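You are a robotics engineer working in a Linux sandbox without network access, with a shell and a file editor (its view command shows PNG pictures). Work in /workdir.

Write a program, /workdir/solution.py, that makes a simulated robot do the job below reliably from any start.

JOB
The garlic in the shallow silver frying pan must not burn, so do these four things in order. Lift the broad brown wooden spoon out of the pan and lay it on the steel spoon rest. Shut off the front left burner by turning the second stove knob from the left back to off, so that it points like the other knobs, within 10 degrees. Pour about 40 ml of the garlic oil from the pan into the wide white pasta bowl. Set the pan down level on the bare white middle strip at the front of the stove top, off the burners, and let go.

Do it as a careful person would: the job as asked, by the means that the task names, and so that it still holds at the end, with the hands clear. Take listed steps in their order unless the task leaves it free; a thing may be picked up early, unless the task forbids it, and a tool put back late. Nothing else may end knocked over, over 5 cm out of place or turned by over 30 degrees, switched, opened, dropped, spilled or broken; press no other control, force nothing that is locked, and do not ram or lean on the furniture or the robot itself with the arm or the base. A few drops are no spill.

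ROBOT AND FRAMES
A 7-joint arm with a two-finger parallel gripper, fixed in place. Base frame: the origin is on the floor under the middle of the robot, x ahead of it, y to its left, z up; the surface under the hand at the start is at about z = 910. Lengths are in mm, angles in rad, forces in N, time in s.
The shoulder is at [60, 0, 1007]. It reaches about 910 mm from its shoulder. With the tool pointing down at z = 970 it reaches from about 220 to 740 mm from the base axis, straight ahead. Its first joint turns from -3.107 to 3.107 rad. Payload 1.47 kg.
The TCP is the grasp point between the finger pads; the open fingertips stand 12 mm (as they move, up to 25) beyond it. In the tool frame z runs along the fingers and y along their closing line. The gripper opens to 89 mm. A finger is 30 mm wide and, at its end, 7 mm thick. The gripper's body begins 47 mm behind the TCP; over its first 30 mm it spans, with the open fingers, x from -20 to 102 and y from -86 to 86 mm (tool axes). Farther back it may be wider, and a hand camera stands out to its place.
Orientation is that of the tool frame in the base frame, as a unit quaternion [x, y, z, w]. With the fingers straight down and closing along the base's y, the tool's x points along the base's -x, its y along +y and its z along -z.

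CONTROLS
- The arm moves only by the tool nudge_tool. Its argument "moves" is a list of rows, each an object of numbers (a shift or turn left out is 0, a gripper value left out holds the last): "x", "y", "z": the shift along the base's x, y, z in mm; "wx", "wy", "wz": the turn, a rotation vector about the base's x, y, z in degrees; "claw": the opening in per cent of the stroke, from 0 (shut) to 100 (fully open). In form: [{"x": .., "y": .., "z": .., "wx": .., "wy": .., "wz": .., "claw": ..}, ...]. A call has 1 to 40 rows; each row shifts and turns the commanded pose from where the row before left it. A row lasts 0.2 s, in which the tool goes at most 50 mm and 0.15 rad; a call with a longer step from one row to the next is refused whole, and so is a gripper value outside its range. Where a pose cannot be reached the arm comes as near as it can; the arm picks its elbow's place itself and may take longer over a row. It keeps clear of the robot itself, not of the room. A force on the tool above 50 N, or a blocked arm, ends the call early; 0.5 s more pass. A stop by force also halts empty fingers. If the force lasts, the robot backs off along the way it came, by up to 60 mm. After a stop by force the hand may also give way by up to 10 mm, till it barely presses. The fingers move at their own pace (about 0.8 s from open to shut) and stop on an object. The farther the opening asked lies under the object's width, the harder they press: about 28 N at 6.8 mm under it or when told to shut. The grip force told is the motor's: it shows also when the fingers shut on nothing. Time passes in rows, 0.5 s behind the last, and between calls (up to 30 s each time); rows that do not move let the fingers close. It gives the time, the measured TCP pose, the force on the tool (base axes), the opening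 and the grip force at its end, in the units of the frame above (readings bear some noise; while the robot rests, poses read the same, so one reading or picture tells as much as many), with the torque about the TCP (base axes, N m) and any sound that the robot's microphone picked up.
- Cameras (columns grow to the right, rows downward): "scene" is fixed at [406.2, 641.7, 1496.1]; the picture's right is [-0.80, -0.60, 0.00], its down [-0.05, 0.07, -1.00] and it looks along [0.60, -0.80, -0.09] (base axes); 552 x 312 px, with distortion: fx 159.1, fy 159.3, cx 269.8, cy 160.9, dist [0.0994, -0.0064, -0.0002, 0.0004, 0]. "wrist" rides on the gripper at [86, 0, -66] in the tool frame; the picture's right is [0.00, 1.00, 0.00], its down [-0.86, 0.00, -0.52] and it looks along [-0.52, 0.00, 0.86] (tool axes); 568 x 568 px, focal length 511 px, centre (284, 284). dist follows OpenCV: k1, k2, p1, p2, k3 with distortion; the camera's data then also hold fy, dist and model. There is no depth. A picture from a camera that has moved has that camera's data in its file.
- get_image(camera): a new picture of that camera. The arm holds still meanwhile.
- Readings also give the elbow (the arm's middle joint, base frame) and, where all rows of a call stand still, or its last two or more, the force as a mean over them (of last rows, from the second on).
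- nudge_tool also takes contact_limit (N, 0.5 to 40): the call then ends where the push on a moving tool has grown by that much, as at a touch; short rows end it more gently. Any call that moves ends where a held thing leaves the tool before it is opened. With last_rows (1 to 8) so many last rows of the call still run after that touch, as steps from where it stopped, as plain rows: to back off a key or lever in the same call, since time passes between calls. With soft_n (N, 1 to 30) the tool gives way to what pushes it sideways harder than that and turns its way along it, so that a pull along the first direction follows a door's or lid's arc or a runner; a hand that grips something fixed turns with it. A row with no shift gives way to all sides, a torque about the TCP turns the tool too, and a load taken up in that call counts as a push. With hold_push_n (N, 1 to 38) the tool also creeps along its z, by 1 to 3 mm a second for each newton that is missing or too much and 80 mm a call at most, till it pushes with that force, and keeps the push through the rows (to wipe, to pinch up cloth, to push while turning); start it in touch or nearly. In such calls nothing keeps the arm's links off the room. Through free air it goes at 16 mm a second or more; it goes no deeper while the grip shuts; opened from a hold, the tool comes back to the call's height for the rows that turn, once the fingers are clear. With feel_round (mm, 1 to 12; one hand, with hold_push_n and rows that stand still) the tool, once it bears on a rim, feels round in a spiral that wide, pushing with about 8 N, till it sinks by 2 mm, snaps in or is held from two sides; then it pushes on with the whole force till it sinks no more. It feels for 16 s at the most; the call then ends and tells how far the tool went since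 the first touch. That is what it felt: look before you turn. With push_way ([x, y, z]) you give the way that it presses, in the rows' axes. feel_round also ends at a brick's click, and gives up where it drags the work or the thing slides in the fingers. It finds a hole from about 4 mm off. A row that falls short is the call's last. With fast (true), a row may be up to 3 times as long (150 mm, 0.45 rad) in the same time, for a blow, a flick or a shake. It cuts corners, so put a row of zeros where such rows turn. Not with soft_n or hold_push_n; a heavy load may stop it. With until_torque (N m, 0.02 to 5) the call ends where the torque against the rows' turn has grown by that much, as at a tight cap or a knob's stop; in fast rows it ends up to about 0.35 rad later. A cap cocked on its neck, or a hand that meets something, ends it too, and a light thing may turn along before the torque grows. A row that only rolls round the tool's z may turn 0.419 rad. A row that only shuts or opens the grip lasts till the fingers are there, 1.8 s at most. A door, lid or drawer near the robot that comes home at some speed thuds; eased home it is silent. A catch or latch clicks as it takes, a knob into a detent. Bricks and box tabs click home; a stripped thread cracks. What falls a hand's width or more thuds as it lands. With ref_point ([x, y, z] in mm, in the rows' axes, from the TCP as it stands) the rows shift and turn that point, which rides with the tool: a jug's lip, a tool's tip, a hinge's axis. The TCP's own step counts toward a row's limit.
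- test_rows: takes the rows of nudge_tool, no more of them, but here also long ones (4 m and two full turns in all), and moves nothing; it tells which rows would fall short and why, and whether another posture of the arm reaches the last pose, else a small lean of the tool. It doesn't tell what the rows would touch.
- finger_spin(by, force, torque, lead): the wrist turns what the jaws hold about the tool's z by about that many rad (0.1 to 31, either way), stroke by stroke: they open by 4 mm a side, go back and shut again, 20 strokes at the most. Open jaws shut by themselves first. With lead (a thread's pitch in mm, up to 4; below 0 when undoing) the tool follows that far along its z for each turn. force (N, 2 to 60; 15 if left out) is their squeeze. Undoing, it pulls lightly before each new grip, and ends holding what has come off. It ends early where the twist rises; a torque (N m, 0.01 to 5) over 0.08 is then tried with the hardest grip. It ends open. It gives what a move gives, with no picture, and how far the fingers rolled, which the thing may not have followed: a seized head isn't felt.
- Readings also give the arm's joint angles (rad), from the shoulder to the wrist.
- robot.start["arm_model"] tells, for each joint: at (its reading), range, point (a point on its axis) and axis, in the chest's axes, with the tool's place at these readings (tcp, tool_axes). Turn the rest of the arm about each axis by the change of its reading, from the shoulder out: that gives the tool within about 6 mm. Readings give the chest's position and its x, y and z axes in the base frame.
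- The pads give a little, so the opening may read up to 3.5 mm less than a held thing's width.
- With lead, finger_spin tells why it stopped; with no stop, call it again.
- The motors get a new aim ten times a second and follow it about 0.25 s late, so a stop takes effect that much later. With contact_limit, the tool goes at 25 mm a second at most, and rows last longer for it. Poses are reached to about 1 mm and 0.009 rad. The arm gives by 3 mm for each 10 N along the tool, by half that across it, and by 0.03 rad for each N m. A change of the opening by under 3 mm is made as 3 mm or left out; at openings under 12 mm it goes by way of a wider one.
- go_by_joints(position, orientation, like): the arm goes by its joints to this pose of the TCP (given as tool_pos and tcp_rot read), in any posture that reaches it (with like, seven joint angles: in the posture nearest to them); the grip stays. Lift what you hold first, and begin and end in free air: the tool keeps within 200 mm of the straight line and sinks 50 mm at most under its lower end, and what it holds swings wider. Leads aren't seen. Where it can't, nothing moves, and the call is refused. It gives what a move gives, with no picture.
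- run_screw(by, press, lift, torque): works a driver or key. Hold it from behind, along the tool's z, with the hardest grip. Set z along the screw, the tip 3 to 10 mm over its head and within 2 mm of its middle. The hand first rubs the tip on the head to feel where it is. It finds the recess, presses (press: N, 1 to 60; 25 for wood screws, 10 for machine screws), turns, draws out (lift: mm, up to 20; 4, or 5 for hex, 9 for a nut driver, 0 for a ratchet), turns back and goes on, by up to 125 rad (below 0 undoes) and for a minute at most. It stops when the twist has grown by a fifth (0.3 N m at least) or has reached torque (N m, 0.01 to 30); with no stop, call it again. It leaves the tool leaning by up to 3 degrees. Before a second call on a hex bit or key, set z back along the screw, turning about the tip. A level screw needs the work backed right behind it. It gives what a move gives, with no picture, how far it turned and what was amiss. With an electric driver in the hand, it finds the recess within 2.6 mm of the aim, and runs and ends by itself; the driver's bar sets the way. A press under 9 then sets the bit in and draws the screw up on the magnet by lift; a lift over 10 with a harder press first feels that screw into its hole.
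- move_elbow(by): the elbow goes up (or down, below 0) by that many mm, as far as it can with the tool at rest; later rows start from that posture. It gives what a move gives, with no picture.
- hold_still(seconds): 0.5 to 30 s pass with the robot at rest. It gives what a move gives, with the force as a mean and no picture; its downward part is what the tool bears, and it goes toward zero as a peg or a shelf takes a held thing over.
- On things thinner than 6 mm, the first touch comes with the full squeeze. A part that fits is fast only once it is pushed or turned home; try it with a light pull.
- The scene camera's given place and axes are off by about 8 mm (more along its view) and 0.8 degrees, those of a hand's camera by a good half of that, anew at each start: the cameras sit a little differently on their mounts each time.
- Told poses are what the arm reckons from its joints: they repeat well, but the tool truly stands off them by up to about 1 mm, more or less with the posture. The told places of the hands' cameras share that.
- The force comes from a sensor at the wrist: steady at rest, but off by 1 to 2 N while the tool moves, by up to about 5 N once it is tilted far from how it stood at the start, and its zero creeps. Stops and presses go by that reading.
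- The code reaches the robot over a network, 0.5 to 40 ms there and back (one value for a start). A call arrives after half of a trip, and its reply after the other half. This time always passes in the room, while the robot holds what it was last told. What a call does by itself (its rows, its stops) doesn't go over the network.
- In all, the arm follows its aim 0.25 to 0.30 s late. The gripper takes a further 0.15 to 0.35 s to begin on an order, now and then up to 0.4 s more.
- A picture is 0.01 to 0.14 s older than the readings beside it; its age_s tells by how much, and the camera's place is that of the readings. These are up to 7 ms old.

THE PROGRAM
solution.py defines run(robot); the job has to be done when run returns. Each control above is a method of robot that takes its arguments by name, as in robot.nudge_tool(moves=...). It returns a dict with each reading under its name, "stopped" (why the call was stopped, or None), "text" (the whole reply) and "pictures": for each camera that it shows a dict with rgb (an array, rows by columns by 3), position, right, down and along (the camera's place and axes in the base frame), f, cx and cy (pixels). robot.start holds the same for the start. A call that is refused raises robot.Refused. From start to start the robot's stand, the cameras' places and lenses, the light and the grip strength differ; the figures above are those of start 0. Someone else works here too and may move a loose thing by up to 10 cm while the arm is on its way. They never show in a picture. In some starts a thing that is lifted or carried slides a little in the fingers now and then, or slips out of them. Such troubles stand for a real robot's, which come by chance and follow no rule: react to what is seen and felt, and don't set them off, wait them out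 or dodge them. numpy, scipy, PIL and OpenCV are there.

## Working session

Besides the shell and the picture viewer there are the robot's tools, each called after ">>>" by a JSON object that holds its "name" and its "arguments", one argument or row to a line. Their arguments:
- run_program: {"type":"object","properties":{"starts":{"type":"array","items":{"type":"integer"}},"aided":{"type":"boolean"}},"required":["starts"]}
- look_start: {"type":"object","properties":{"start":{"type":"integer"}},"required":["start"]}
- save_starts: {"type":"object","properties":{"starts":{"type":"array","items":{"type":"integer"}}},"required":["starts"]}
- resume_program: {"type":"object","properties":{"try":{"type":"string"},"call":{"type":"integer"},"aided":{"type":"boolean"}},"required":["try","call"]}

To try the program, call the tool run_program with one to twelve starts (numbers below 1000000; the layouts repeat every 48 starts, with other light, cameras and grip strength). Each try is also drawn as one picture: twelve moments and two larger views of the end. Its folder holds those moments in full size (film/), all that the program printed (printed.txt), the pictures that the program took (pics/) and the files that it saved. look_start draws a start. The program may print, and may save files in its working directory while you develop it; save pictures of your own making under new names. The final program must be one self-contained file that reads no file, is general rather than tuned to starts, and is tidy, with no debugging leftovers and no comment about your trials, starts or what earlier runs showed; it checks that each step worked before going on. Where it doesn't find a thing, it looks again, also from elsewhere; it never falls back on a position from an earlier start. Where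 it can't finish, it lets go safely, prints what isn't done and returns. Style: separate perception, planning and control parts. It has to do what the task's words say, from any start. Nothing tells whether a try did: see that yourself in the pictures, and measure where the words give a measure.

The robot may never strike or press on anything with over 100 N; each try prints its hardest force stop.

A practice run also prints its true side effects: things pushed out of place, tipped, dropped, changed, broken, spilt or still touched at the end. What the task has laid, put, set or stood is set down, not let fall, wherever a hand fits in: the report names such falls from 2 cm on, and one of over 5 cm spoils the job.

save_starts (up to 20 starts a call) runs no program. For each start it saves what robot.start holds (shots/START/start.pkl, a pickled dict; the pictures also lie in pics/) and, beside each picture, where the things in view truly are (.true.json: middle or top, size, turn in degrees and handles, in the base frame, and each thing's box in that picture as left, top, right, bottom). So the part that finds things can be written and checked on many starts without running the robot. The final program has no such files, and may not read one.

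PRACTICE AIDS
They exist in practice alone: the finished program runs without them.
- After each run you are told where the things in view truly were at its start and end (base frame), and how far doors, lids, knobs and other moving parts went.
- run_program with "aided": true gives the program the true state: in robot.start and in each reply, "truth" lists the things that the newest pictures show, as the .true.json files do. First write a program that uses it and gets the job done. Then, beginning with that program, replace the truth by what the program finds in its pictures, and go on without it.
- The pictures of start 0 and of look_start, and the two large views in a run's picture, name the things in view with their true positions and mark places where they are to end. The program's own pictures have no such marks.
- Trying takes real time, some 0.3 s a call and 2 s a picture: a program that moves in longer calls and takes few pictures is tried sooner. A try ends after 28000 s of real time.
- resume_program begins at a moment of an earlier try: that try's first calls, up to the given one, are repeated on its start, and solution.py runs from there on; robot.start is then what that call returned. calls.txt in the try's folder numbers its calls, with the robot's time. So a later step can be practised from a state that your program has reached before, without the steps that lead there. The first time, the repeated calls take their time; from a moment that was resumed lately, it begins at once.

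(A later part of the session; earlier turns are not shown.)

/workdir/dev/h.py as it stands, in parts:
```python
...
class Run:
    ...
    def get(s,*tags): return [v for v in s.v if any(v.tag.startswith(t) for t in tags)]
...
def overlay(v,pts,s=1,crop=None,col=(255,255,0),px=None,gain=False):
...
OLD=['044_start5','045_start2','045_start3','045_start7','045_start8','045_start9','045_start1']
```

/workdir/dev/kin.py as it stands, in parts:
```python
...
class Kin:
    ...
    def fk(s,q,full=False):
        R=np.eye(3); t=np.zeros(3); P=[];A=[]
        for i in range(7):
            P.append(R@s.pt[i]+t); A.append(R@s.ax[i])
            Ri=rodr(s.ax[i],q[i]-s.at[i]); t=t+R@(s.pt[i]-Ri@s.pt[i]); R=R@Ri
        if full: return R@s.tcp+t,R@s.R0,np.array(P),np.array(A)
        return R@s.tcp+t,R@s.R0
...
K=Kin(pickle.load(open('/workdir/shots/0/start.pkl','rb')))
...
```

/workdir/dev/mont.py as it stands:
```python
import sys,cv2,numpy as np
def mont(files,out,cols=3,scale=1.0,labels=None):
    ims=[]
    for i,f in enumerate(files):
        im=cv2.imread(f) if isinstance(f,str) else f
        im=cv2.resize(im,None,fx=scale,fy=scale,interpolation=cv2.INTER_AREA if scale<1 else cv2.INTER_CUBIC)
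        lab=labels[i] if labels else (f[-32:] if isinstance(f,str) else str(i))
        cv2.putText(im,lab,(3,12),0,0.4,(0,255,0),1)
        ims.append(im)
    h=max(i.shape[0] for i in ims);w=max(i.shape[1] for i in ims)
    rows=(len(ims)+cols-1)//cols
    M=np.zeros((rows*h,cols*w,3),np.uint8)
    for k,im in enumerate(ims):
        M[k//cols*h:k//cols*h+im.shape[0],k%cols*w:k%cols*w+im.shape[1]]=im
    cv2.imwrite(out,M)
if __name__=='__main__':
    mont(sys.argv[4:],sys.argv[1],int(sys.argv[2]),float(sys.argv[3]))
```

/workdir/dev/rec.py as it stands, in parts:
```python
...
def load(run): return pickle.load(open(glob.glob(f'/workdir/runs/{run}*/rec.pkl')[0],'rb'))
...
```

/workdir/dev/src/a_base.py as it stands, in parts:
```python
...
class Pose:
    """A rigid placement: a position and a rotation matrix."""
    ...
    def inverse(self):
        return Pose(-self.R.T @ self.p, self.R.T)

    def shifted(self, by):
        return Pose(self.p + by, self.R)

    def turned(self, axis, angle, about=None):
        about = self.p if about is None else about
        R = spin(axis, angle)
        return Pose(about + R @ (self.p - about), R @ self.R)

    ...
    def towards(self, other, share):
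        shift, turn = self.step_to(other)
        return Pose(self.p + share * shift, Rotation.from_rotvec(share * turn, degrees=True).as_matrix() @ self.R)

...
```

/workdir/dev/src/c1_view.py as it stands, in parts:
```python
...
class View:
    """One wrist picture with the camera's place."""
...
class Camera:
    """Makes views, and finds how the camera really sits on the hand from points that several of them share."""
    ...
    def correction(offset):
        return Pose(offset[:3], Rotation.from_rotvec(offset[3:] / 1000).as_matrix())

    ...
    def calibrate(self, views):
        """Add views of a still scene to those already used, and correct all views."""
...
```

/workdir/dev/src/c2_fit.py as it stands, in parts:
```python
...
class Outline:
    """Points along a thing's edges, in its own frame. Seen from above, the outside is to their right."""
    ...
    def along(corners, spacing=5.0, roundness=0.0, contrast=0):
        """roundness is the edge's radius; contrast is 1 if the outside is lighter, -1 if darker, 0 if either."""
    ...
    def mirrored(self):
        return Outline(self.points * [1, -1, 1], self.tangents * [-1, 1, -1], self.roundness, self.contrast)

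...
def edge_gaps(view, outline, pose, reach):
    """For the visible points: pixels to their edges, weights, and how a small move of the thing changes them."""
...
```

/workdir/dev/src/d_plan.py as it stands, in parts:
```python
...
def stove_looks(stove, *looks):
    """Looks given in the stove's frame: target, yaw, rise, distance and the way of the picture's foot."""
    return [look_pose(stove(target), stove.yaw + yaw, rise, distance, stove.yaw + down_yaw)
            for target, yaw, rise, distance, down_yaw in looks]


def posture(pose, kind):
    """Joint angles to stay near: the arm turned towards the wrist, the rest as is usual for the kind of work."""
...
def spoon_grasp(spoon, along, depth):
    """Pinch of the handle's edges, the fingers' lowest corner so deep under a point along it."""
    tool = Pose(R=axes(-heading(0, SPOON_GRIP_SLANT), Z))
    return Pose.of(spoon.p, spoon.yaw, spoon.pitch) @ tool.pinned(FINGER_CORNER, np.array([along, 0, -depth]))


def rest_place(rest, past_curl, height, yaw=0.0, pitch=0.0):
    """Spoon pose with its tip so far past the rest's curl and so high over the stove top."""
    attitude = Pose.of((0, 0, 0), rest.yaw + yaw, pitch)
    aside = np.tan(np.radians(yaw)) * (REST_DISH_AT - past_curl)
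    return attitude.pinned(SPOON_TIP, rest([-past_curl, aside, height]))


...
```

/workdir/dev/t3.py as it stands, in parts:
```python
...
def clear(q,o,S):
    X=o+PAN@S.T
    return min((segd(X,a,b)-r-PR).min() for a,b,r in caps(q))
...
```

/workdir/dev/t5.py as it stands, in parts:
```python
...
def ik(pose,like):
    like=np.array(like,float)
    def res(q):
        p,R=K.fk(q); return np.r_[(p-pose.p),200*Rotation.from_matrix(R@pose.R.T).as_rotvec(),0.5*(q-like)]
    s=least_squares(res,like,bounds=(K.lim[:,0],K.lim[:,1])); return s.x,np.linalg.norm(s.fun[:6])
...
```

View /tmp/m.png

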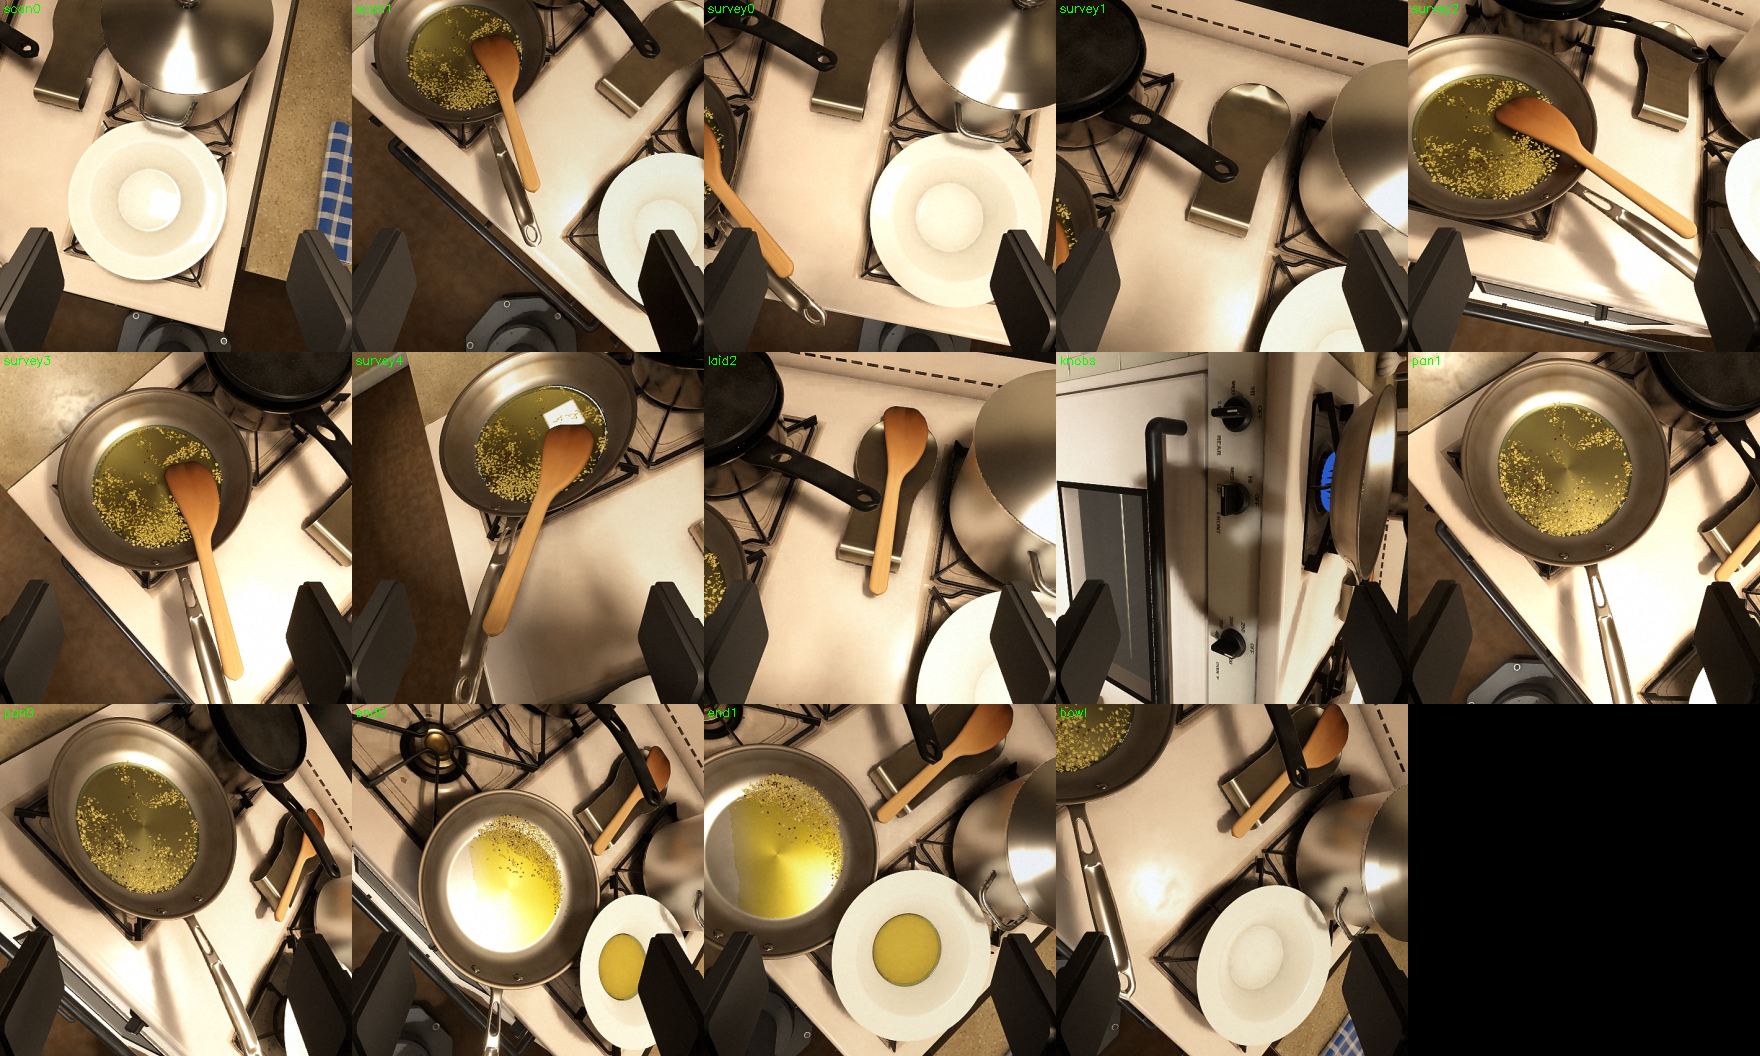

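```bash
cd /workdir/dev; cat > t8.py <<'E'
from h import *
np.set_printoptions(precision=1,suppress=True,linewidth=220,floatmode='fixed',sign=' ')
Rs=[Run(f'046_start{n}') for n in (15,12,16)]
for k in range(1,len(Rs[0].v)): print(f'{Rs[0].v[k].tag:12s}',*[R.v[k].r['q'] for R in Rs],Rs[0].v[k].tool.p.round())
E
python3 t8.py
```

```text
scan0        [-1.4 -0.4 -0.2  1.7  0.0  1.1 -0.1] [-1.4 -0.4 -0.1  1.7  0.1  1.1 -0.1] [-1.4 -0.4 -0.2  1.7 -0.0  1.1 -0.1] [  33.0 -474.0 1319.0]
scan1        [-1.2 -0.5  0.0  1.8  0.1  1.1 -0.2] [-1.2 -0.5  0.1  1.8  0.2  1.1 -0.2] [-1.1 -0.5  0.0  1.8  0.1  1.1 -0.2] [ 252.0 -403.0 1319.0]
survey0      [-1.4 -0.5  0.0  1.8 -0.1  1.1  0.1] [-1.4 -0.4  0.2  1.8 -0.0  1.1  0.2] [-1.3 -0.2 -0.1  1.6 -0.0  1.1  0.0] [ 164.0 -432.0 1286.0]
survey1      [-1.4 -0.4  0.1  2.2 -0.1  0.4  0.2] [-1.5 -0.4  0.3  2.1 -0.2  0.4  0.3] [-1.3 -0.1 -0.0  1.9 -0.2  0.4  0.1] [ 234.0 -500.0 1217.0]
survey2      [-1.4 -0.8  0.8  2.2 -0.2  0.8  0.7] [-1.5 -0.7  0.9  2.1 -0.3  0.9  0.8] [-1.3 -0.5  0.6  2.1 -0.6  0.8  0.9] [ 394.0 -271.0 1204.0]
survey3      [-1.0 -0.5 -0.0  1.9  0.2  0.9 -0.2] [-1.1 -0.4  0.1  1.9  0.2  0.9 -0.2] [-0.9 -0.2 -0.2  1.7  0.2  1.0 -0.4] [ 343.0 -377.0 1277.0]
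survey4      [-0.7 -0.2 -0.8  1.9  0.8  1.4 -1.2] [-0.9 -0.2 -0.6  1.9  0.8  1.3 -1.1] [-1.2  0.2 -0.6  1.4  1.1  1.6 -1.3] [ 213.0 -448.0 1190.0]
prespoon     [-0.9 -0.5 -0.2  2.3  0.3  0.8 -0.7] [-1.0 -0.4 -0.1  2.2  0.4  0.7 -0.7] [-0.9 -0.1 -0.4  2.0  0.5  0.8 -0.9] [ 294.0 -398.0 1130.0]
spoon_shut   [-0.8 -0.4 -0.5  2.4  0.5  0.7 -1.2] [-0.8 -0.3 -0.3  2.4  0.6  0.7 -1.2] [-0.8 -0.0 -0.5  2.1  0.7  0.9 -1.4] [ 256.0 -402.0 1030.0]
spoon_up     [-0.8 -0.5 -0.5  2.3  0.4  0.9 -1.1] [-0.9 -0.4 -0.3  2.2  0.5  0.8 -1.0] [-0.8 -0.1 -0.5  1.9  0.6  1.0 -1.3] [ 256.0 -402.0 1100.0]
spoon_stage  [-1.7 -1.2  0.6  2.6  0.5  0.9  0.0] [-1.7 -1.1  0.7  2.6  0.5  0.9  0.2] [-1.5 -0.6  0.3  2.5 -0.0  0.6  0.3] [ 217.0 -302.0 1094.0]
spoon_over   [-2.9 -0.3  1.7  2.3  0.2  0.0  0.2] [-3.0 -0.4  1.8  2.2  0.2  0.1  0.3] [-1.8  0.4  0.5  1.8 -1.0  0.3  1.0] [ 236.0 -570.0 1010.0]
laid         [-2.6 -0.9  1.4  2.3  1.5  0.4 -0.7] [-2.6 -1.0  1.4  2.3  1.5  0.5 -0.6] [-1.7  0.1  0.3  2.0 -1.2  0.1  1.2] [ 232.0 -512.0 1025.0]
laid2        [-2.5 -0.9  0.9  2.2  1.2  0.8 -0.7] [-2.5 -0.9  1.0  2.1  1.2  0.8 -0.5] [-1.5 -0.1  0.2  2.0 -0.1  0.3  0.1] [ 218.0 -483.0 1200.0]
knobs        [-0.3 -0.3  0.5  2.5 -1.1  1.1  0.7] [-0.1 -0.1  0.4  2.3 -1.2  1.1  0.7] [-0.3 -0.3  0.3  2.5 -1.3  0.9  0.7] [475.0 -61.0 994.0]
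knob1        [-0.5  0.1  0.5  2.8 -2.1  1.3  1.4] [-0.2  0.2  0.2  2.6 -2.1  1.2  1.4] [-0.5  0.1  0.1  2.7 -2.4  1.1  1.5] [ 446.0 -181.0  865.0]
knob2        [-0.3  0.7  0.4  2.2 -1.6  1.8  1.2] [-0.1  0.7  0.2  2.0 -1.6  1.7  1.2] [-0.3  0.7  0.2  2.2 -1.8  1.6  1.2] [ 484.0 -221.0  838.0]
knob3        [-0.3  0.7  0.5  2.2 -1.6  1.9  2.8] [-0.1  0.8  0.2  2.0 -1.5  1.7  2.7] [-0.4  0.7  0.3  2.2 -1.8  1.7  2.8] [ 485.0 -185.0  837.0]
bowl         [-0.2 -0.6 -0.4  1.9 -0.7  1.3 -0.0] [-0.1 -0.4 -0.5  1.8 -0.7  1.3  0.1] [-0.1 -0.3 -0.7  1.7 -0.6  1.1 -0.2] [ 279.0 -381.0 1246.0]
pan1         [-0.1 -0.4 -0.5  1.8 -0.4  1.1  0.1] [ 0.0 -0.2 -0.6  1.6 -0.4  1.1  0.1] [-0.0 -0.1 -0.8  1.5 -0.2  1.0 -0.2] [ 412.0 -354.0 1263.0]
pan0         [-0.2 -0.4 -0.1  2.0 -0.9  1.2  0.7] [ 0.0 -0.2 -0.2  1.9 -1.0  1.2  0.7] [-0.1 -0.3 -0.4  1.9 -1.0  1.0  0.5] [ 464.0 -256.0 1210.0]
prepan0      [-0.4 -0.3  0.4  2.6 -1.3  1.6  1.2] [-0.6 -0.1  0.6  2.4 -1.3  1.7  1.2] [-0.9 -0.2  0.5  2.5 -1.5  1.4  1.2] [ 334.0 -248.0 1042.0]
prepan1      [-0.6 -0.2  0.3  2.7 -1.6  1.4  1.3] [-0.7  0.0  0.5  2.4 -1.5  1.5  1.2] [-1.0 -0.0  0.4  2.5 -1.8  1.3  1.3] [ 318.0 -325.0 1007.0]
pan_in       [-0.6 -0.1  0.2  2.6 -1.7  1.3  1.5] [-0.7  0.0  0.4  2.4 -1.6  1.4  1.5] [-1.0  0.1  0.3  2.4 -1.9  1.2  1.5] [ 308.0 -375.0 1000.0]
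pan_shut     [-0.6 -0.1  0.2  2.6 -1.7  1.3  1.5] [-0.7  0.0  0.4  2.4 -1.6  1.4  1.4] [-1.0  0.1  0.3  2.4 -1.9  1.2  1.5] [ 308.0 -375.0  998.0]
pan_lift     [-0.6 -0.2  0.2  2.6 -1.7  1.3  1.5] [-0.7 -0.0  0.4  2.4 -1.6  1.4  1.4] [-1.0  0.0  0.3  2.4 -1.9  1.2  1.5] [ 308.0 -374.0 1013.0]
bowl0        [-0.6 -0.2  0.3  2.5 -1.1  1.8  1.3] [-0.6 -0.0  0.5  2.4 -1.1  1.9  1.4] [-0.9 -0.1  0.4  2.4 -1.4  1.6  1.3] [ 229.0 -281.0 1051.0]
prepour      [-0.3 -1.0  0.1  2.7 -1.1  2.4  0.4] [-0.3 -0.8  0.1  2.5 -1.0  2.4  0.6] [-1.4 -0.9  0.4  2.6 -1.0  1.5  0.2] [   4.0 -172.0 1183.0]
pour         [-0.3 -0.9  0.0  2.5 -1.2  2.4  0.2] [-0.3 -0.7  0.0  2.4 -1.1  2.4  0.4] [-1.5 -0.8  0.4  2.4 -1.1  1.5  0.0] [  12.0 -200.0 1220.0]
bowl1        [-0.4 -0.2  0.2  2.5 -1.1  1.8  1.3] [-0.5 -0.0  0.3  2.4 -1.1  1.9  1.4] [-1.9 -0.4  1.2  2.4 -1.2  1.3  1.2] [ 229.0 -280.0 1050.0]
prepour      [-0.3 -1.0  0.1  2.6 -1.1  2.4  0.5] [-0.3 -0.8  0.1  2.5 -1.0  2.4  0.6] [-1.4 -0.9  0.4  2.6 -1.0  1.5  0.2] [   5.0 -171.0 1184.0]
pour         [-0.3 -0.8 -0.1  2.4 -1.2  2.4  0.1] [-0.3 -0.6  0.0  2.3 -1.1  2.4  0.2] [-1.5 -0.7  0.4  2.4 -1.1  1.6 -0.0] [  14.0 -213.0 1237.0]
bowl1        [-0.5 -0.2  0.2  2.5 -1.1  1.8  1.3] [-0.5 -0.0  0.3  2.4 -1.1  1.9  1.4] [-1.9 -0.4  1.3  2.4 -1.2  1.3  1.2] [ 229.0 -280.0 1051.0]
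low          [-0.4 -0.2  0.3  2.6 -0.9  1.8  1.5] [-0.4 -0.0  0.3  2.4 -0.9  1.9  1.6] [-1.8 -0.4  1.3  2.6 -1.0  1.3  1.3] [ 207.0 -227.0 1002.0]
low2         [-0.4 -0.2  0.3  2.7 -1.0  1.8  1.5] [-0.4 -0.0  0.3  2.5 -0.9  1.9  1.5] [-1.8 -0.5  1.2  2.7 -1.1  1.3  1.3] [ 175.0 -228.0  988.0]
released     [-0.4 -0.2  0.3  2.7 -1.0  1.8  1.4] [-0.4 -0.0  0.3  2.5 -1.0  1.9  1.4] [-1.8 -0.4  1.3  2.7 -1.1  1.3  1.3] [ 175.0 -229.0  986.0]
end0         [-0.0 -0.8 -0.2  2.1 -0.9  1.4  0.4] [-0.1 -0.6 -0.2  2.0 -0.8  1.3  0.4] [-0.9 -0.5  0.1  2.1 -0.4  0.9 -0.1] [ 328.0 -267.0 1239.0]
end1         [ 0.0 -0.8 -0.7  1.8 -0.7  1.4 -0.1] [-0.1 -0.6 -0.6  1.8 -0.6  1.3 -0.1] [-0.8 -0.2 -0.5  1.6  0.0  1.1 -0.7] [ 195.0 -407.0 1270.0]
```

```bash
cd /workdir/dev; cat > t9.py <<'E'
from h import *
from kin import K
import t5
np.set_printoptions(precision=1,suppress=True,linewidth=220,floatmode='fixed',sign=' ')
def follow(q,poses,n=25):
    out=[]
    a=Pose(*K.fk(q))
    for b in poses:
        for k in range(1,n+1):
            p=a.towards(b,k/n); q,ok=K.ik(p.p,p.R,q)
        a=b; out.append(q)
    return out
if __name__=='__main__':
  for n in (15,12,16,13):
    R=Run(f'046_start{n}'); V=R.get('spoon_up','spoon_stage','spoon_over','laid')
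    Q=follow(np.array(V[0].r['q']),[v.tool for v in V[1:]])
    for v,q in zip(V[1:],Q): print(n,v.tag,v.r['q'],q)
E
python3 t9.py
```

```text
15 spoon_stage [-1.7 -1.2  0.6  2.6  0.5  0.9  0.0] [-1.4 -1.0  0.4  2.7  0.1  0.9  0.3]
15 spoon_over [-2.9 -0.3  1.7  2.3  0.2  0.0  0.2] [-2.6  0.2  1.4  2.2 -1.3  0.3  1.3]
15 laid [-2.6 -0.9  1.4  2.3  1.5  0.4 -0.7] [-3.0  0.6  1.9  2.3 -1.7  0.7  1.5]
15 laid2 [-2.5 -0.9  0.9  2.2  1.2  0.8 -0.7] [-3.0  1.0  2.3  2.2 -1.4  1.1  1.0]
12 spoon_stage [-1.7 -1.1  0.7  2.6  0.5  0.9  0.2] [-1.5 -1.0  0.5  2.6  0.2  0.8  0.4]
12 spoon_over [-3.0 -0.4  1.8  2.2  0.2  0.1  0.3] [-3.0 -0.3  1.8  2.2  0.0  0.1  0.4]
12 laid [-2.6 -1.0  1.4  2.3  1.5  0.5 -0.6] [-2.4 -0.4  1.3  2.4  0.1 -0.0  0.4]
12 laid2 [-2.5 -0.9  1.0  2.1  1.2  0.8 -0.5] [-1.8 -0.5  0.6  2.2  0.2  0.4  0.0]
16 spoon_stage [-1.5 -0.6  0.3  2.5 -0.0  0.6  0.3] [-1.4 -0.6  0.3  2.5 -0.1  0.6  0.4]
16 spoon_over [-1.8  0.4  0.5  1.8 -1.0  0.3  1.0] [-1.6  0.3  0.3  1.8 -0.9  0.2  1.0]
16 laid [-1.7  0.1  0.3  2.0 -1.2  0.1  1.2] [-1.6  0.1  0.2  2.1 -1.2  0.1  1.2]
16 laid2 [-1.5 -0.1  0.2  2.0 -0.1  0.3  0.1] [-1.6 -0.2  0.2  2.0 -0.1  0.3  0.1]
13 spoon_stage [-1.7 -0.7  0.7  2.4  0.2  0.7  0.5] [-1.6 -0.7  0.7  2.4  0.1  0.7  0.5]
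13 spoon_over [-1.5  0.3  0.4  1.8 -1.1  0.4  1.3] [-3.0 -1.5  1.3  1.8  1.8  0.9 -0.4]
13 laid [-1.5  0.1  0.4  2.0 -1.2  0.4  1.5] [-2.8 -1.1  1.5  2.0  1.5  0.5 -0.4]
13 laid2 [-1.3 -0.2  0.2  2.0 -0.5  0.4  0.6] [-2.7 -1.0  1.1  1.9  1.2  0.8 -0.5]
```

```bash
cd /workdir/dev; cat > t10.py <<'E'
from t9 import *
def path(st,dx=0):
    sp=Pose.of(st([-141,-90.5,71]),147,18); rest=Pose.of(st([-282,27+dx,0]),89); s2=sp.turned(Z,12)
    g=lambda s: spoon_grasp(s,120,22)
    P=[spoon_grasp(sp,120,7).shifted(sp.R[:,2]*90),g(s2),g(s2).shifted(Z*70)]+[g(rest_place(rest,*a)) for a in ((-15,90,5,17),(130,70,5,11),(264,55,5,7),(264,25,5,3))]
    P.append(P[-1]@Pose((20,0,-85))); P+=stove_looks(st,((-330,30,30),12,66,400,12)); return P
if __name__=='__main__':
  for j3 in (-1.6,-1.2,-0.8,0.4,1.0):
    for s in [(0,0),(0,-100),(50,0),(100,-50)]:
        st=Pose.of((281+s[0],-307+s[1],914),90); P=path(st); like=posture(P[0],'over'); like[2]=j3; like[0]-=j3*0.8; q,e=t5.ik(P[0],like)
        Q=follow(q,P[1:],15); print(j3,q,Q[2],Q[4],Q[5],Q[-1])
E
python3 t10.py
```

```text
-1.6 [-0.0 -0.8 -0.9  2.3 -0.5  0.9 -0.1] [-0.7 -1.0 -0.1  2.6 -0.6  1.0  0.9] [-0.9  0.0 -0.4  2.2 -1.1  0.1  1.2] [-0.9  0.2 -0.5  2.1 -1.9  0.1  2.0] [-0.6 -0.6 -0.5  2.2 -0.9  0.5  0.7]
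-1.6 [ 0.2 -0.6 -1.2  2.0 -0.3  0.8 -0.3] [-0.7 -0.6 -0.3  2.5 -0.7  0.8  0.8] [-1.0  0.3 -0.4  1.9 -0.4  0.1  0.6] [-0.8  0.5 -0.6  2.0 -0.4 -0.2  0.7] [-0.2 -0.3 -1.0  2.0 -0.7  0.4  0.6]
-1.6 [ 0.1 -0.7 -0.9  2.2 -0.5  0.8 -0.0] [-0.6 -0.8 -0.1  2.6 -0.7  1.0  1.1] [-0.8  0.1 -0.4  2.1 -1.0  0.2  1.3] [-0.7  0.2 -0.5  2.1 -1.7  0.1  1.9] [-0.5 -0.5 -0.5  2.2 -0.9  0.6  0.9]
-1.6 [ 0.4 -0.5 -1.2  2.0 -0.4  0.7 -0.1] [-0.5 -0.5 -0.2  2.4 -0.8  0.9  1.2] [-0.7  0.3 -0.5  1.9 -0.7  0.2  1.1] [-0.5  0.5 -0.8  1.9 -1.1  0.0  1.5] [-0.2 -0.2 -0.8  2.0 -0.9  0.5  0.9]
-1.2 [-0.1 -0.7 -0.8  2.3 -0.4  0.8 -0.2] [-0.8 -1.0 -0.1  2.7 -0.5  0.9  0.9] [-1.1  0.0 -0.2  2.2 -1.1  0.1  1.2] [-1.1  0.1 -0.2  2.1 -1.9  0.1  2.0] [-0.8 -0.5 -0.4  2.3 -0.7  0.5  0.6]
-1.2 [ 0.2 -0.5 -1.2  2.0 -0.2  0.8 -0.4] [-0.8 -0.6 -0.3  2.5 -0.6  0.7  0.8] [-1.0  0.3 -0.3  1.9 -0.4  0.1  0.6] [-0.8  0.5 -0.7  2.0 -0.5 -0.2  0.8] [-0.3 -0.2 -0.9  2.0 -0.6  0.4  0.5]
-1.2 [ 0.0 -0.6 -0.8  2.2 -0.4  0.8 -0.1] [-0.7 -0.8 -0.0  2.6 -0.6  0.9  1.0] [-1.0  0.1 -0.2  2.1 -1.1  0.2  1.3] [-0.9  0.2 -0.3  2.1 -1.7  0.2  1.9] [-0.7 -0.4 -0.4  2.2 -0.8  0.5  0.8]
-1.2 [ 0.3 -0.4 -1.1  2.0 -0.2  0.7 -0.2] [-0.6 -0.5 -0.1  2.4 -0.7  0.9  1.1] [-0.8  0.3 -0.4  1.9 -0.8  0.2  1.1] [-0.6  0.4 -0.6  1.9 -1.2  0.1  1.6] [-0.5 -0.2 -0.6  2.0 -0.8  0.5  0.8]
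-0.8 [-0.2 -0.7 -0.7  2.3 -0.2  0.8 -0.3] [-1.0 -1.0  0.0  2.7 -0.4  0.9  0.7] [-1.4  0.0  0.1  2.2 -1.1  0.1  1.2] [-1.4  0.1  0.1  2.1 -1.9  0.1  2.0] [-0.9 -0.5 -0.3  2.3 -0.6  0.4  0.5]
-0.8 [ 0.1 -0.4 -1.1  2.0 -0.0  0.8 -0.5] [-1.0 -0.6 -0.1  2.5 -0.5  0.7  0.7] [-1.1  0.3 -0.2  1.9 -0.6  0.1  0.7] [-0.8  0.5 -0.7  1.9 -0.8 -0.2  1.1] [-0.6 -0.2 -0.7  2.0 -0.5  0.4  0.4]
-0.8 [-0.2 -0.6 -0.7  2.2 -0.2  0.7 -0.2] [-0.9 -0.8  0.1  2.6 -0.5  0.9  0.9] [-1.3  0.1  0.0  2.1 -1.1  0.2  1.3] [-1.2  0.2 -0.0  2.1 -1.7  0.2  1.9] [-0.9 -0.4 -0.2  2.2 -0.6  0.5  0.7]
-0.8 [ 0.0 -0.3 -0.9  2.0  0.0  0.7 -0.4] [-0.8 -0.5  0.0  2.4 -0.6  0.8  1.0] [-1.0  0.3 -0.1  1.9 -1.0  0.3  1.2] [-0.9  0.4 -0.3  1.9 -1.4  0.2  1.7] [-0.8 -0.2 -0.2  2.0 -0.6  0.5  0.7]
0.4 [-1.1 -0.5 -0.1  2.3  0.4  0.8 -0.8] [-1.6 -1.1  0.5  2.7  0.3  0.9  0.2] [-3.0 -0.2  1.7  2.3 -0.1 -0.0  0.4] [-3.0 -0.7  1.8  2.1  1.9  0.2 -1.1] [-2.4 -0.8  0.8  2.2  1.1  0.7 -0.6]
0.4 [-1.4 -0.1  0.1  2.0  0.6  0.9 -1.0] [-1.8 -0.7  0.6  2.5  0.3  0.6  0.1] [-3.0 -1.0  1.5  1.8  1.7  0.6 -0.9] [-3.0 -0.9  1.7  1.9  1.8  0.4 -1.0] [-2.9 -0.7  1.2  1.9  1.2  0.7 -0.7]
0.4 [-1.1 -0.4  0.0  2.2  0.4  0.8 -0.7] [-1.5 -1.0  0.6  2.6  0.3  0.8  0.3] [-3.0 -0.4  1.8  2.2  0.2  0.0  0.3] [-3.0 -0.7  1.9  2.1  1.7  0.1 -0.9] [-2.4 -0.8  0.9  2.2  1.0  0.6 -0.5]
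0.4 [-1.2 -0.2  0.2  2.0  0.4  0.7 -0.7] [-1.7 -0.7  0.7  2.4  0.2  0.7  0.5] [-3.0 -1.4  1.4  1.9  1.7  0.8 -0.4] [-3.0 -1.4  1.5  1.9  1.8  0.7 -0.5] [-2.8 -1.1  1.1  1.9  1.4  0.9 -0.5]
1.0 [-1.6 -0.5  0.3  2.2  0.7  0.9 -1.0] [-1.9 -1.3  0.6  2.6  0.6  1.0 -0.1] [-3.0 -0.4  1.8  2.3  0.6  0.0 -0.2] [-3.0 -0.7  1.8  2.1  1.9  0.2 -1.1] [-2.4 -0.8  0.8  2.2  1.1  0.7 -0.6]
1.0 [-1.9 -0.2  0.6  1.9  0.7  0.9 -1.0] [-2.1 -0.9  0.8  2.5  0.7  0.8 -0.2] [-3.0 -0.9  1.5  1.8  1.7  0.5 -0.9] [-3.0 -1.5  1.4  2.0  2.0  0.9 -0.8] [-2.8 -0.7  1.2  1.9  1.2  0.7 -0.7]
1.0 [-1.5 -0.4  0.4  2.2  0.7  0.9 -0.9] [-1.8 -1.2  0.7  2.6  0.6  0.9  0.1] [-3.0 -0.5  1.8  2.2  0.6  0.1 -0.0] [-3.0 -0.7  1.9  2.1  1.7  0.1 -0.9] [-2.4 -0.8  0.9  2.2  1.0  0.6 -0.5]
1.0 [-1.7 -0.2  0.6  2.0  0.6  0.8 -0.8] [-2.0 -1.0  0.9  2.4  0.6  0.8  0.1] [-3.0 -1.4  1.4  1.8  1.7  0.8 -0.5] [-3.0 -1.2  1.7  1.9  1.7  0.4 -0.6] [-2.8 -1.1  1.1  1.9  1.3  0.9 -0.5]
```

```bash
cd /workdir/dev; sed -i "s/^OLD=.*/OLD=['044_start5','045_start2','045_start3','045_start7','045_start8','045_start9','045_start1']; NEW=[f'046_start{n}' for n in range(12,17)]/" h.py; cat > t11.py <<'E'
from h import *
data=[]
for n in NEW+OLD:
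    R=Run(n,cal=np.zeros(6)); V=R.get('scan','survey'); R.cam.calibrate(V)
    mx=np.max([v.rgb for v in V],0); v=V[0]
    data.append(dict(n=n,off=R.cam.offset.copy(),mx=mx,mount=v.tool.inverse()@v.told,w=v.r['w'],f=v.focal)); print(n,R.cam.offset,data[-1]['mount'].p,v.r['w'],v.focal)
for d in data: d['mount']=(d['mount'].p,d['mount'].R)
pickle.dump(data,open('/tmp/fing.pkl','wb'))
mont([cv2.resize((255*np.sqrt(d['mx'][330:,:,::-1]/255)).astype(np.uint8),None,fx=1.5,fy=1.5) for d in data[:6]],'/tmp/m.png',2,1)
E
python3 t11.py
```

```text
046_start12 [  3.3  -4.1   2.6  -0.9   3.2 -11.2] [ 87.   -0.9 -67. ] 88.7 510.9
046_start13 [ -3.1   3.8 -11.8   6.7  10.6 -12. ] [ 86.6   0.5 -67.1] 88.9 510.9
046_start14 [3.  3.7 3.3 7.9 1.8 3.3] [ 86.7  -1.  -67.3] 89.0 510.9
046_start15 [-0.5  5.3 -3.7 -1.9  9.4 -0.8] [ 86.6  -0.2 -66.7] 88.9 510.9
046_start16 [ 2.  -2.   2.8  0.9 -4.8  3. ] [ 86.7   0.8 -67.4] 88.7 510.9
044_start5 [-7.1  3.5 -1.9 -3.8  5.7  1. ] [ 86.3  -0.9 -66.9] 88.8 510.9
045_start2 [  4.  -10.1 -10.5  -1.9   0.7  -1.6] [ 87.1   0.2 -66.1] 88.9 510.9
045_start3 [ 0.5  0.4  2.2 -1.2  0.6 -0.7] [ 87.2   0.6 -66.4] 88.8 510.9
045_start7 [-4.7  2.7  3.6 -6.  -6.  -1.6] [ 87.2   0.5 -66.3] 88.8 510.9
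045_start8 [-1.3 -2.5 -1.5  9.5  0.  -3.7] [ 87.3   0.3 -66.1] 88.7 510.9
045_start9 [-2.5  0.8  2.1 -0.8 -0.3 -3. ] [ 87.    0.  -67.1] 88.7 510.9
045_start1 [-0.8  2.2  4.1 12.1 12.5  0.6] [ 87.1  -0.6 -67. ] 88.7 510.9
```

View /tmp/m.png

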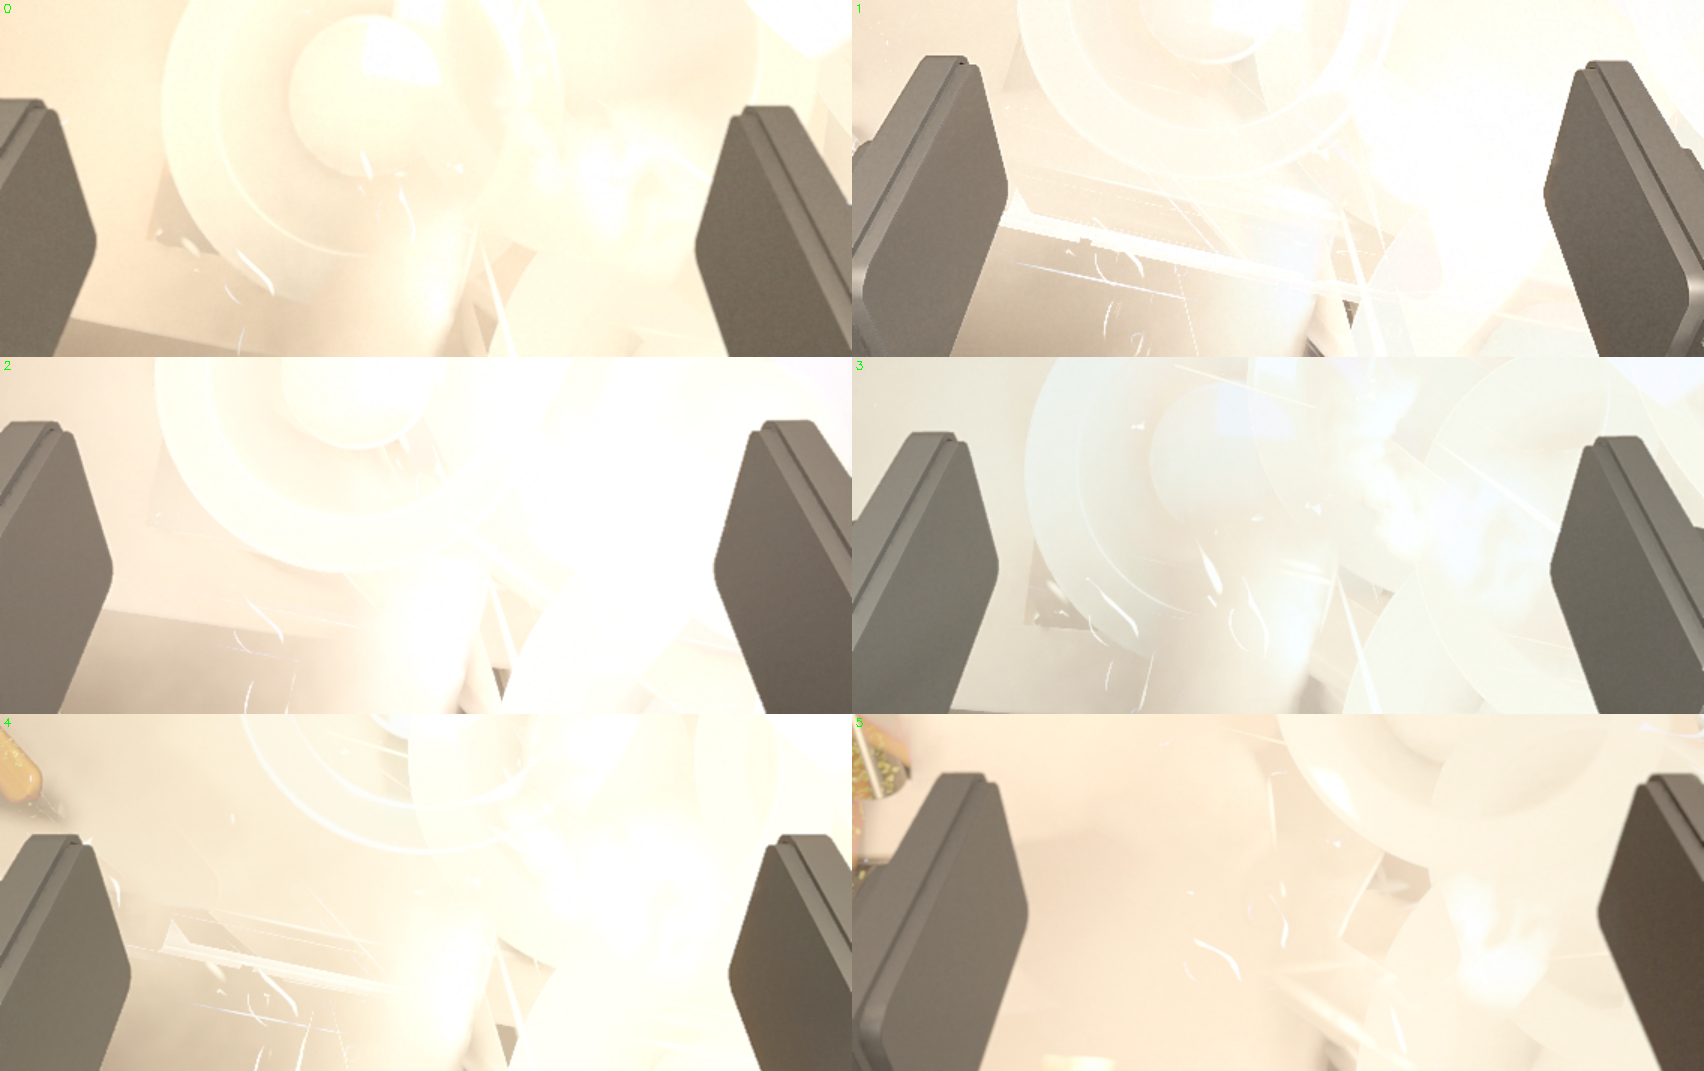

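```bash
cd /workdir/dev; cat > t12.py <<'E'
from h import *
from shape import *
data=pickle.load(open('/tmp/fing.pkl','rb'))
def mk(d):
    M=Pose(*d['mount']); pic=dict(rgb=d['mx'],position=M.p,right=M.R[:,0],down=M.R[:,1],along=M.R[:,2],f=d['f'],cx=284,cy=284)
    v=View(pic,89); v.clear[:]=255; v.camera=v.told@Camera.correction(d['off']); return v
def model(t,x,y=44.4,tb=12):
    o=Outline.along([(-x,y,-6),(-x,y,9)],1.5,contrast=1)+Outline.along([(-11,y,t),(11,y,t)],1.5,contrast=1)+Outline.along([(15,47.5,tb),(15,51,tb)],1,contrast=1)
    return o+o.mirrored()
V=[mk(d) for d in data]
for par in ((11.5,14,44.4,12),(11,14,44.4,12),(11,14.5,44.4,12),(11,13.5,44.4,12),(11.5,14.5,44.4,12),(12,15,44.4,12)):
    O=model(*par); S=[]; ims=[]; res=[]
    for v in V:
        p=fit([v],O,Pose(),np.array([6,6,6,0,0,0.]),(20,12,6,3,2)); g,w,_=edge_gaps(v,O,p,3); S.append(p.p); res.append(g.std()); ims.append(overlay(v,[p(O.points)],2,(0,340,568,568)))
    print(par,np.mean(S,0),np.std(S,0),np.round(res,2))
print(np.array(S).T)
mont(ims[:4],'/tmp/m.png',2,0.8)
E
python3 t12.py
```

```text
(11.5, 14, 44.4, 12) [-0.1  1.6 -1.1] [1.  1.9 1.7] [1.8 1.9 2.2 2.  2.1 2.2 1.8 1.9 2.  1.8 2.1 1.8]
(11, 14, 44.4, 12) [-0.2  2.  -1.1] [1.3 1.3 1.5] [1.9 2.2 2.1 1.8 1.9 2.1 2.  2.  1.9 1.8 2.1 1.8]
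(11, 14.5, 44.4, 12) [-0.2  2.2 -1.3] [1.1 1.1 1.7] [1.6 2.  2.2 1.8 1.9 2.  2.  2.1 2.  1.6 2.  1.7]
(11, 13.5, 44.4, 12) [ 0.1  2.  -1. ] [1.6 1.  1.8] [2.  1.9 1.8 1.9 1.9 2.  2.  2.1 1.8 1.9 2.2 1.7]
(11.5, 14.5, 44.4, 12) [-0.3  1.2 -1.1] [1.4 2.2 1.4] [1.9 2.2 2.3 2.1 2.1 2.  1.9 1.9 1.9 2.1 2.  1.9]
(12, 15, 44.4, 12) [-0.2  1.6 -1.1] [1.2 2.  2. ] [1.9 2.1 2.1 1.8 1.9 1.9 2.1 1.8 2.  1.8 1.9 1.9]
[[-0.  -1.2 -1.2  0.   0.4  0.1  1.6 -0.8  1.  -2.7  1.4 -1.2]
 [ 2.9  2.5  0.  -0.  -2.2  2.  -0.9  4.4  4.2  3.9  0.9  1.9]
 [-0.2 -3.9 -1.1 -0.  -1.  -1.2  3.4 -1.2 -2.   1.  -3.9 -2.9]]
```

View /tmp/m.png

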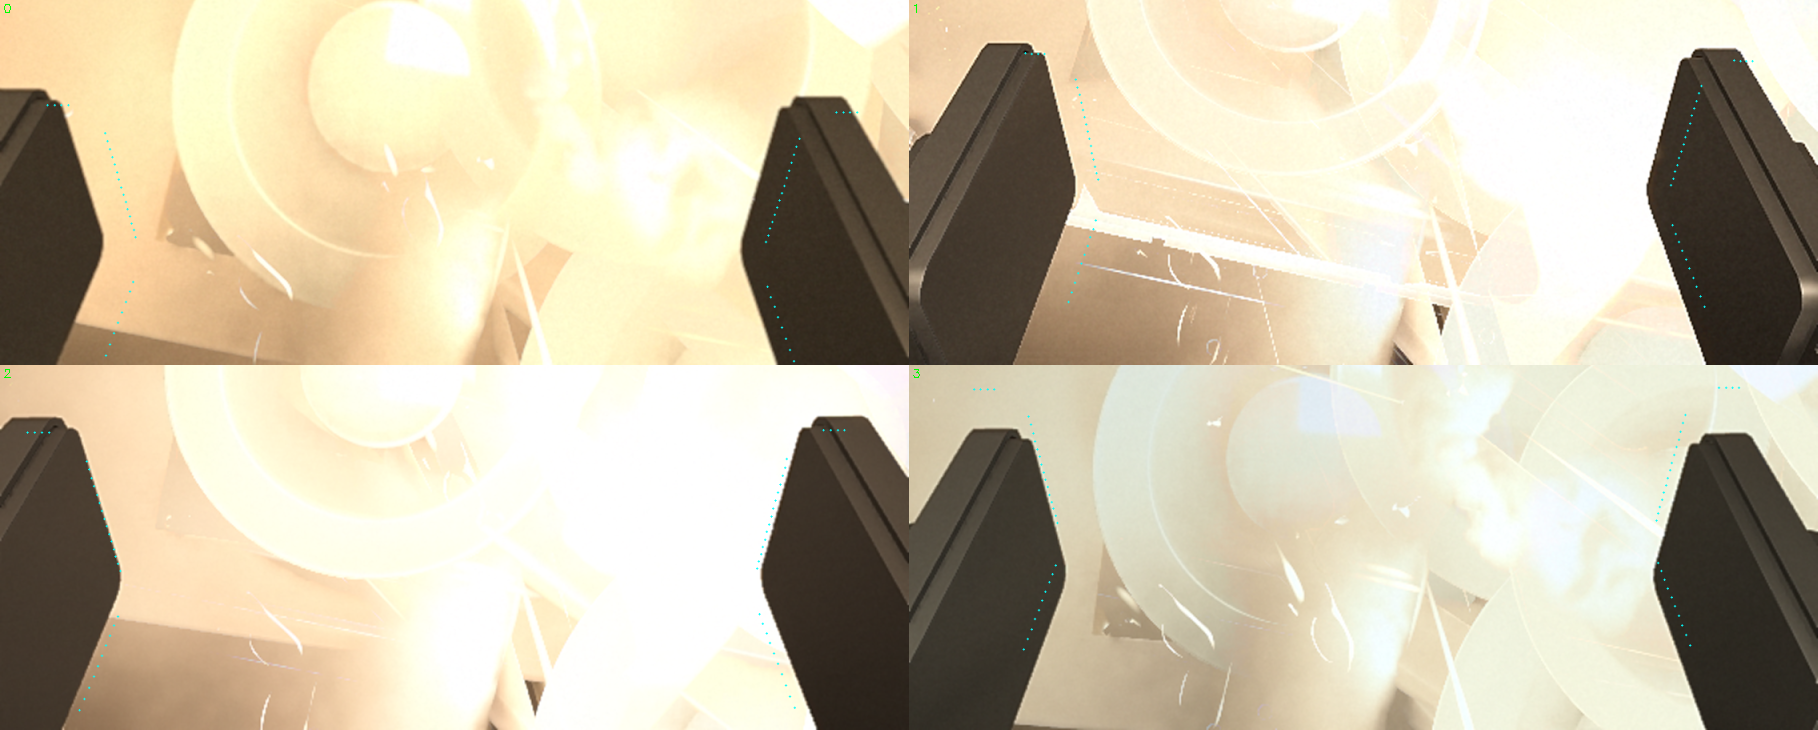

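```bash
cd /workdir/dev; sed -i 's/o=Outline.along(\[(-x,y,-6).*/o=Outline.along([(-x,y,9),(-x,y,-6)],1.5,contrast=1)+Outline.along([(11,y,t),(-11,y,t)],1.5,contrast=1)+Outline.along([(15,51,tb),(15,47.5,tb)],1,contrast=1)/' t12.py; python3 t12.py
```

```text
(11.5, 14, 44.4, 12) [ 0.2  0.  -1.5] [3.  1.4 0.9] [0.2 0.3 0.2 1.4 0.2 0.2 0.2 0.5 0.3 0.6 0.5 0.7]
(11, 14, 44.4, 12) [ 0.1  0.  -1. ] [3.2 1.4 0.9] [0.8 0.4 0.6 1.3 0.8 0.6 0.8 0.9 0.5 0.7 0.8 0.7]
(11, 14.5, 44.4, 12) [ 0.5  0.  -1. ] [3.3 1.4 0.9] [1.1 1.  1.  1.3 1.  1.1 1.  1.1 1.1 1.  0.9 0.9]
(11, 13.5, 44.4, 12) [-0.3  0.  -1. ] [3.  1.4 0.9] [0.2 0.4 0.3 1.2 0.1 0.2 0.2 0.3 0.3 0.7 0.7 0.8]
(11.5, 14.5, 44.4, 12) [ 0.5  0.  -1.5] [3.2 1.4 0.9] [0.8 0.5 0.7 1.3 0.5 0.7 0.8 0.9 0.5 0.8 0.8 0.7]
(12, 15, 44.4, 12) [ 1.  0. -2.] [3.2 1.4 0.9] [0.8 0.5 0.8 1.3 0.5 0.8 0.8 0.9 0.6 0.8 0.8 0.7]
[[ 3.9  0.7  2.1 -4.9 -0.7  0.   9.2  0.1  2.1  0.7  0.6 -1.8]
 [-1.1 -1.2  0.3  0.6  2.7 -1.6  0.3  1.5  0.5  1.3 -1.8 -1.4]
 [-0.9 -3.6 -1.5 -2.1 -3.2 -1.6 -1.7 -2.1 -0.7 -0.9 -3.  -2.5]]
```

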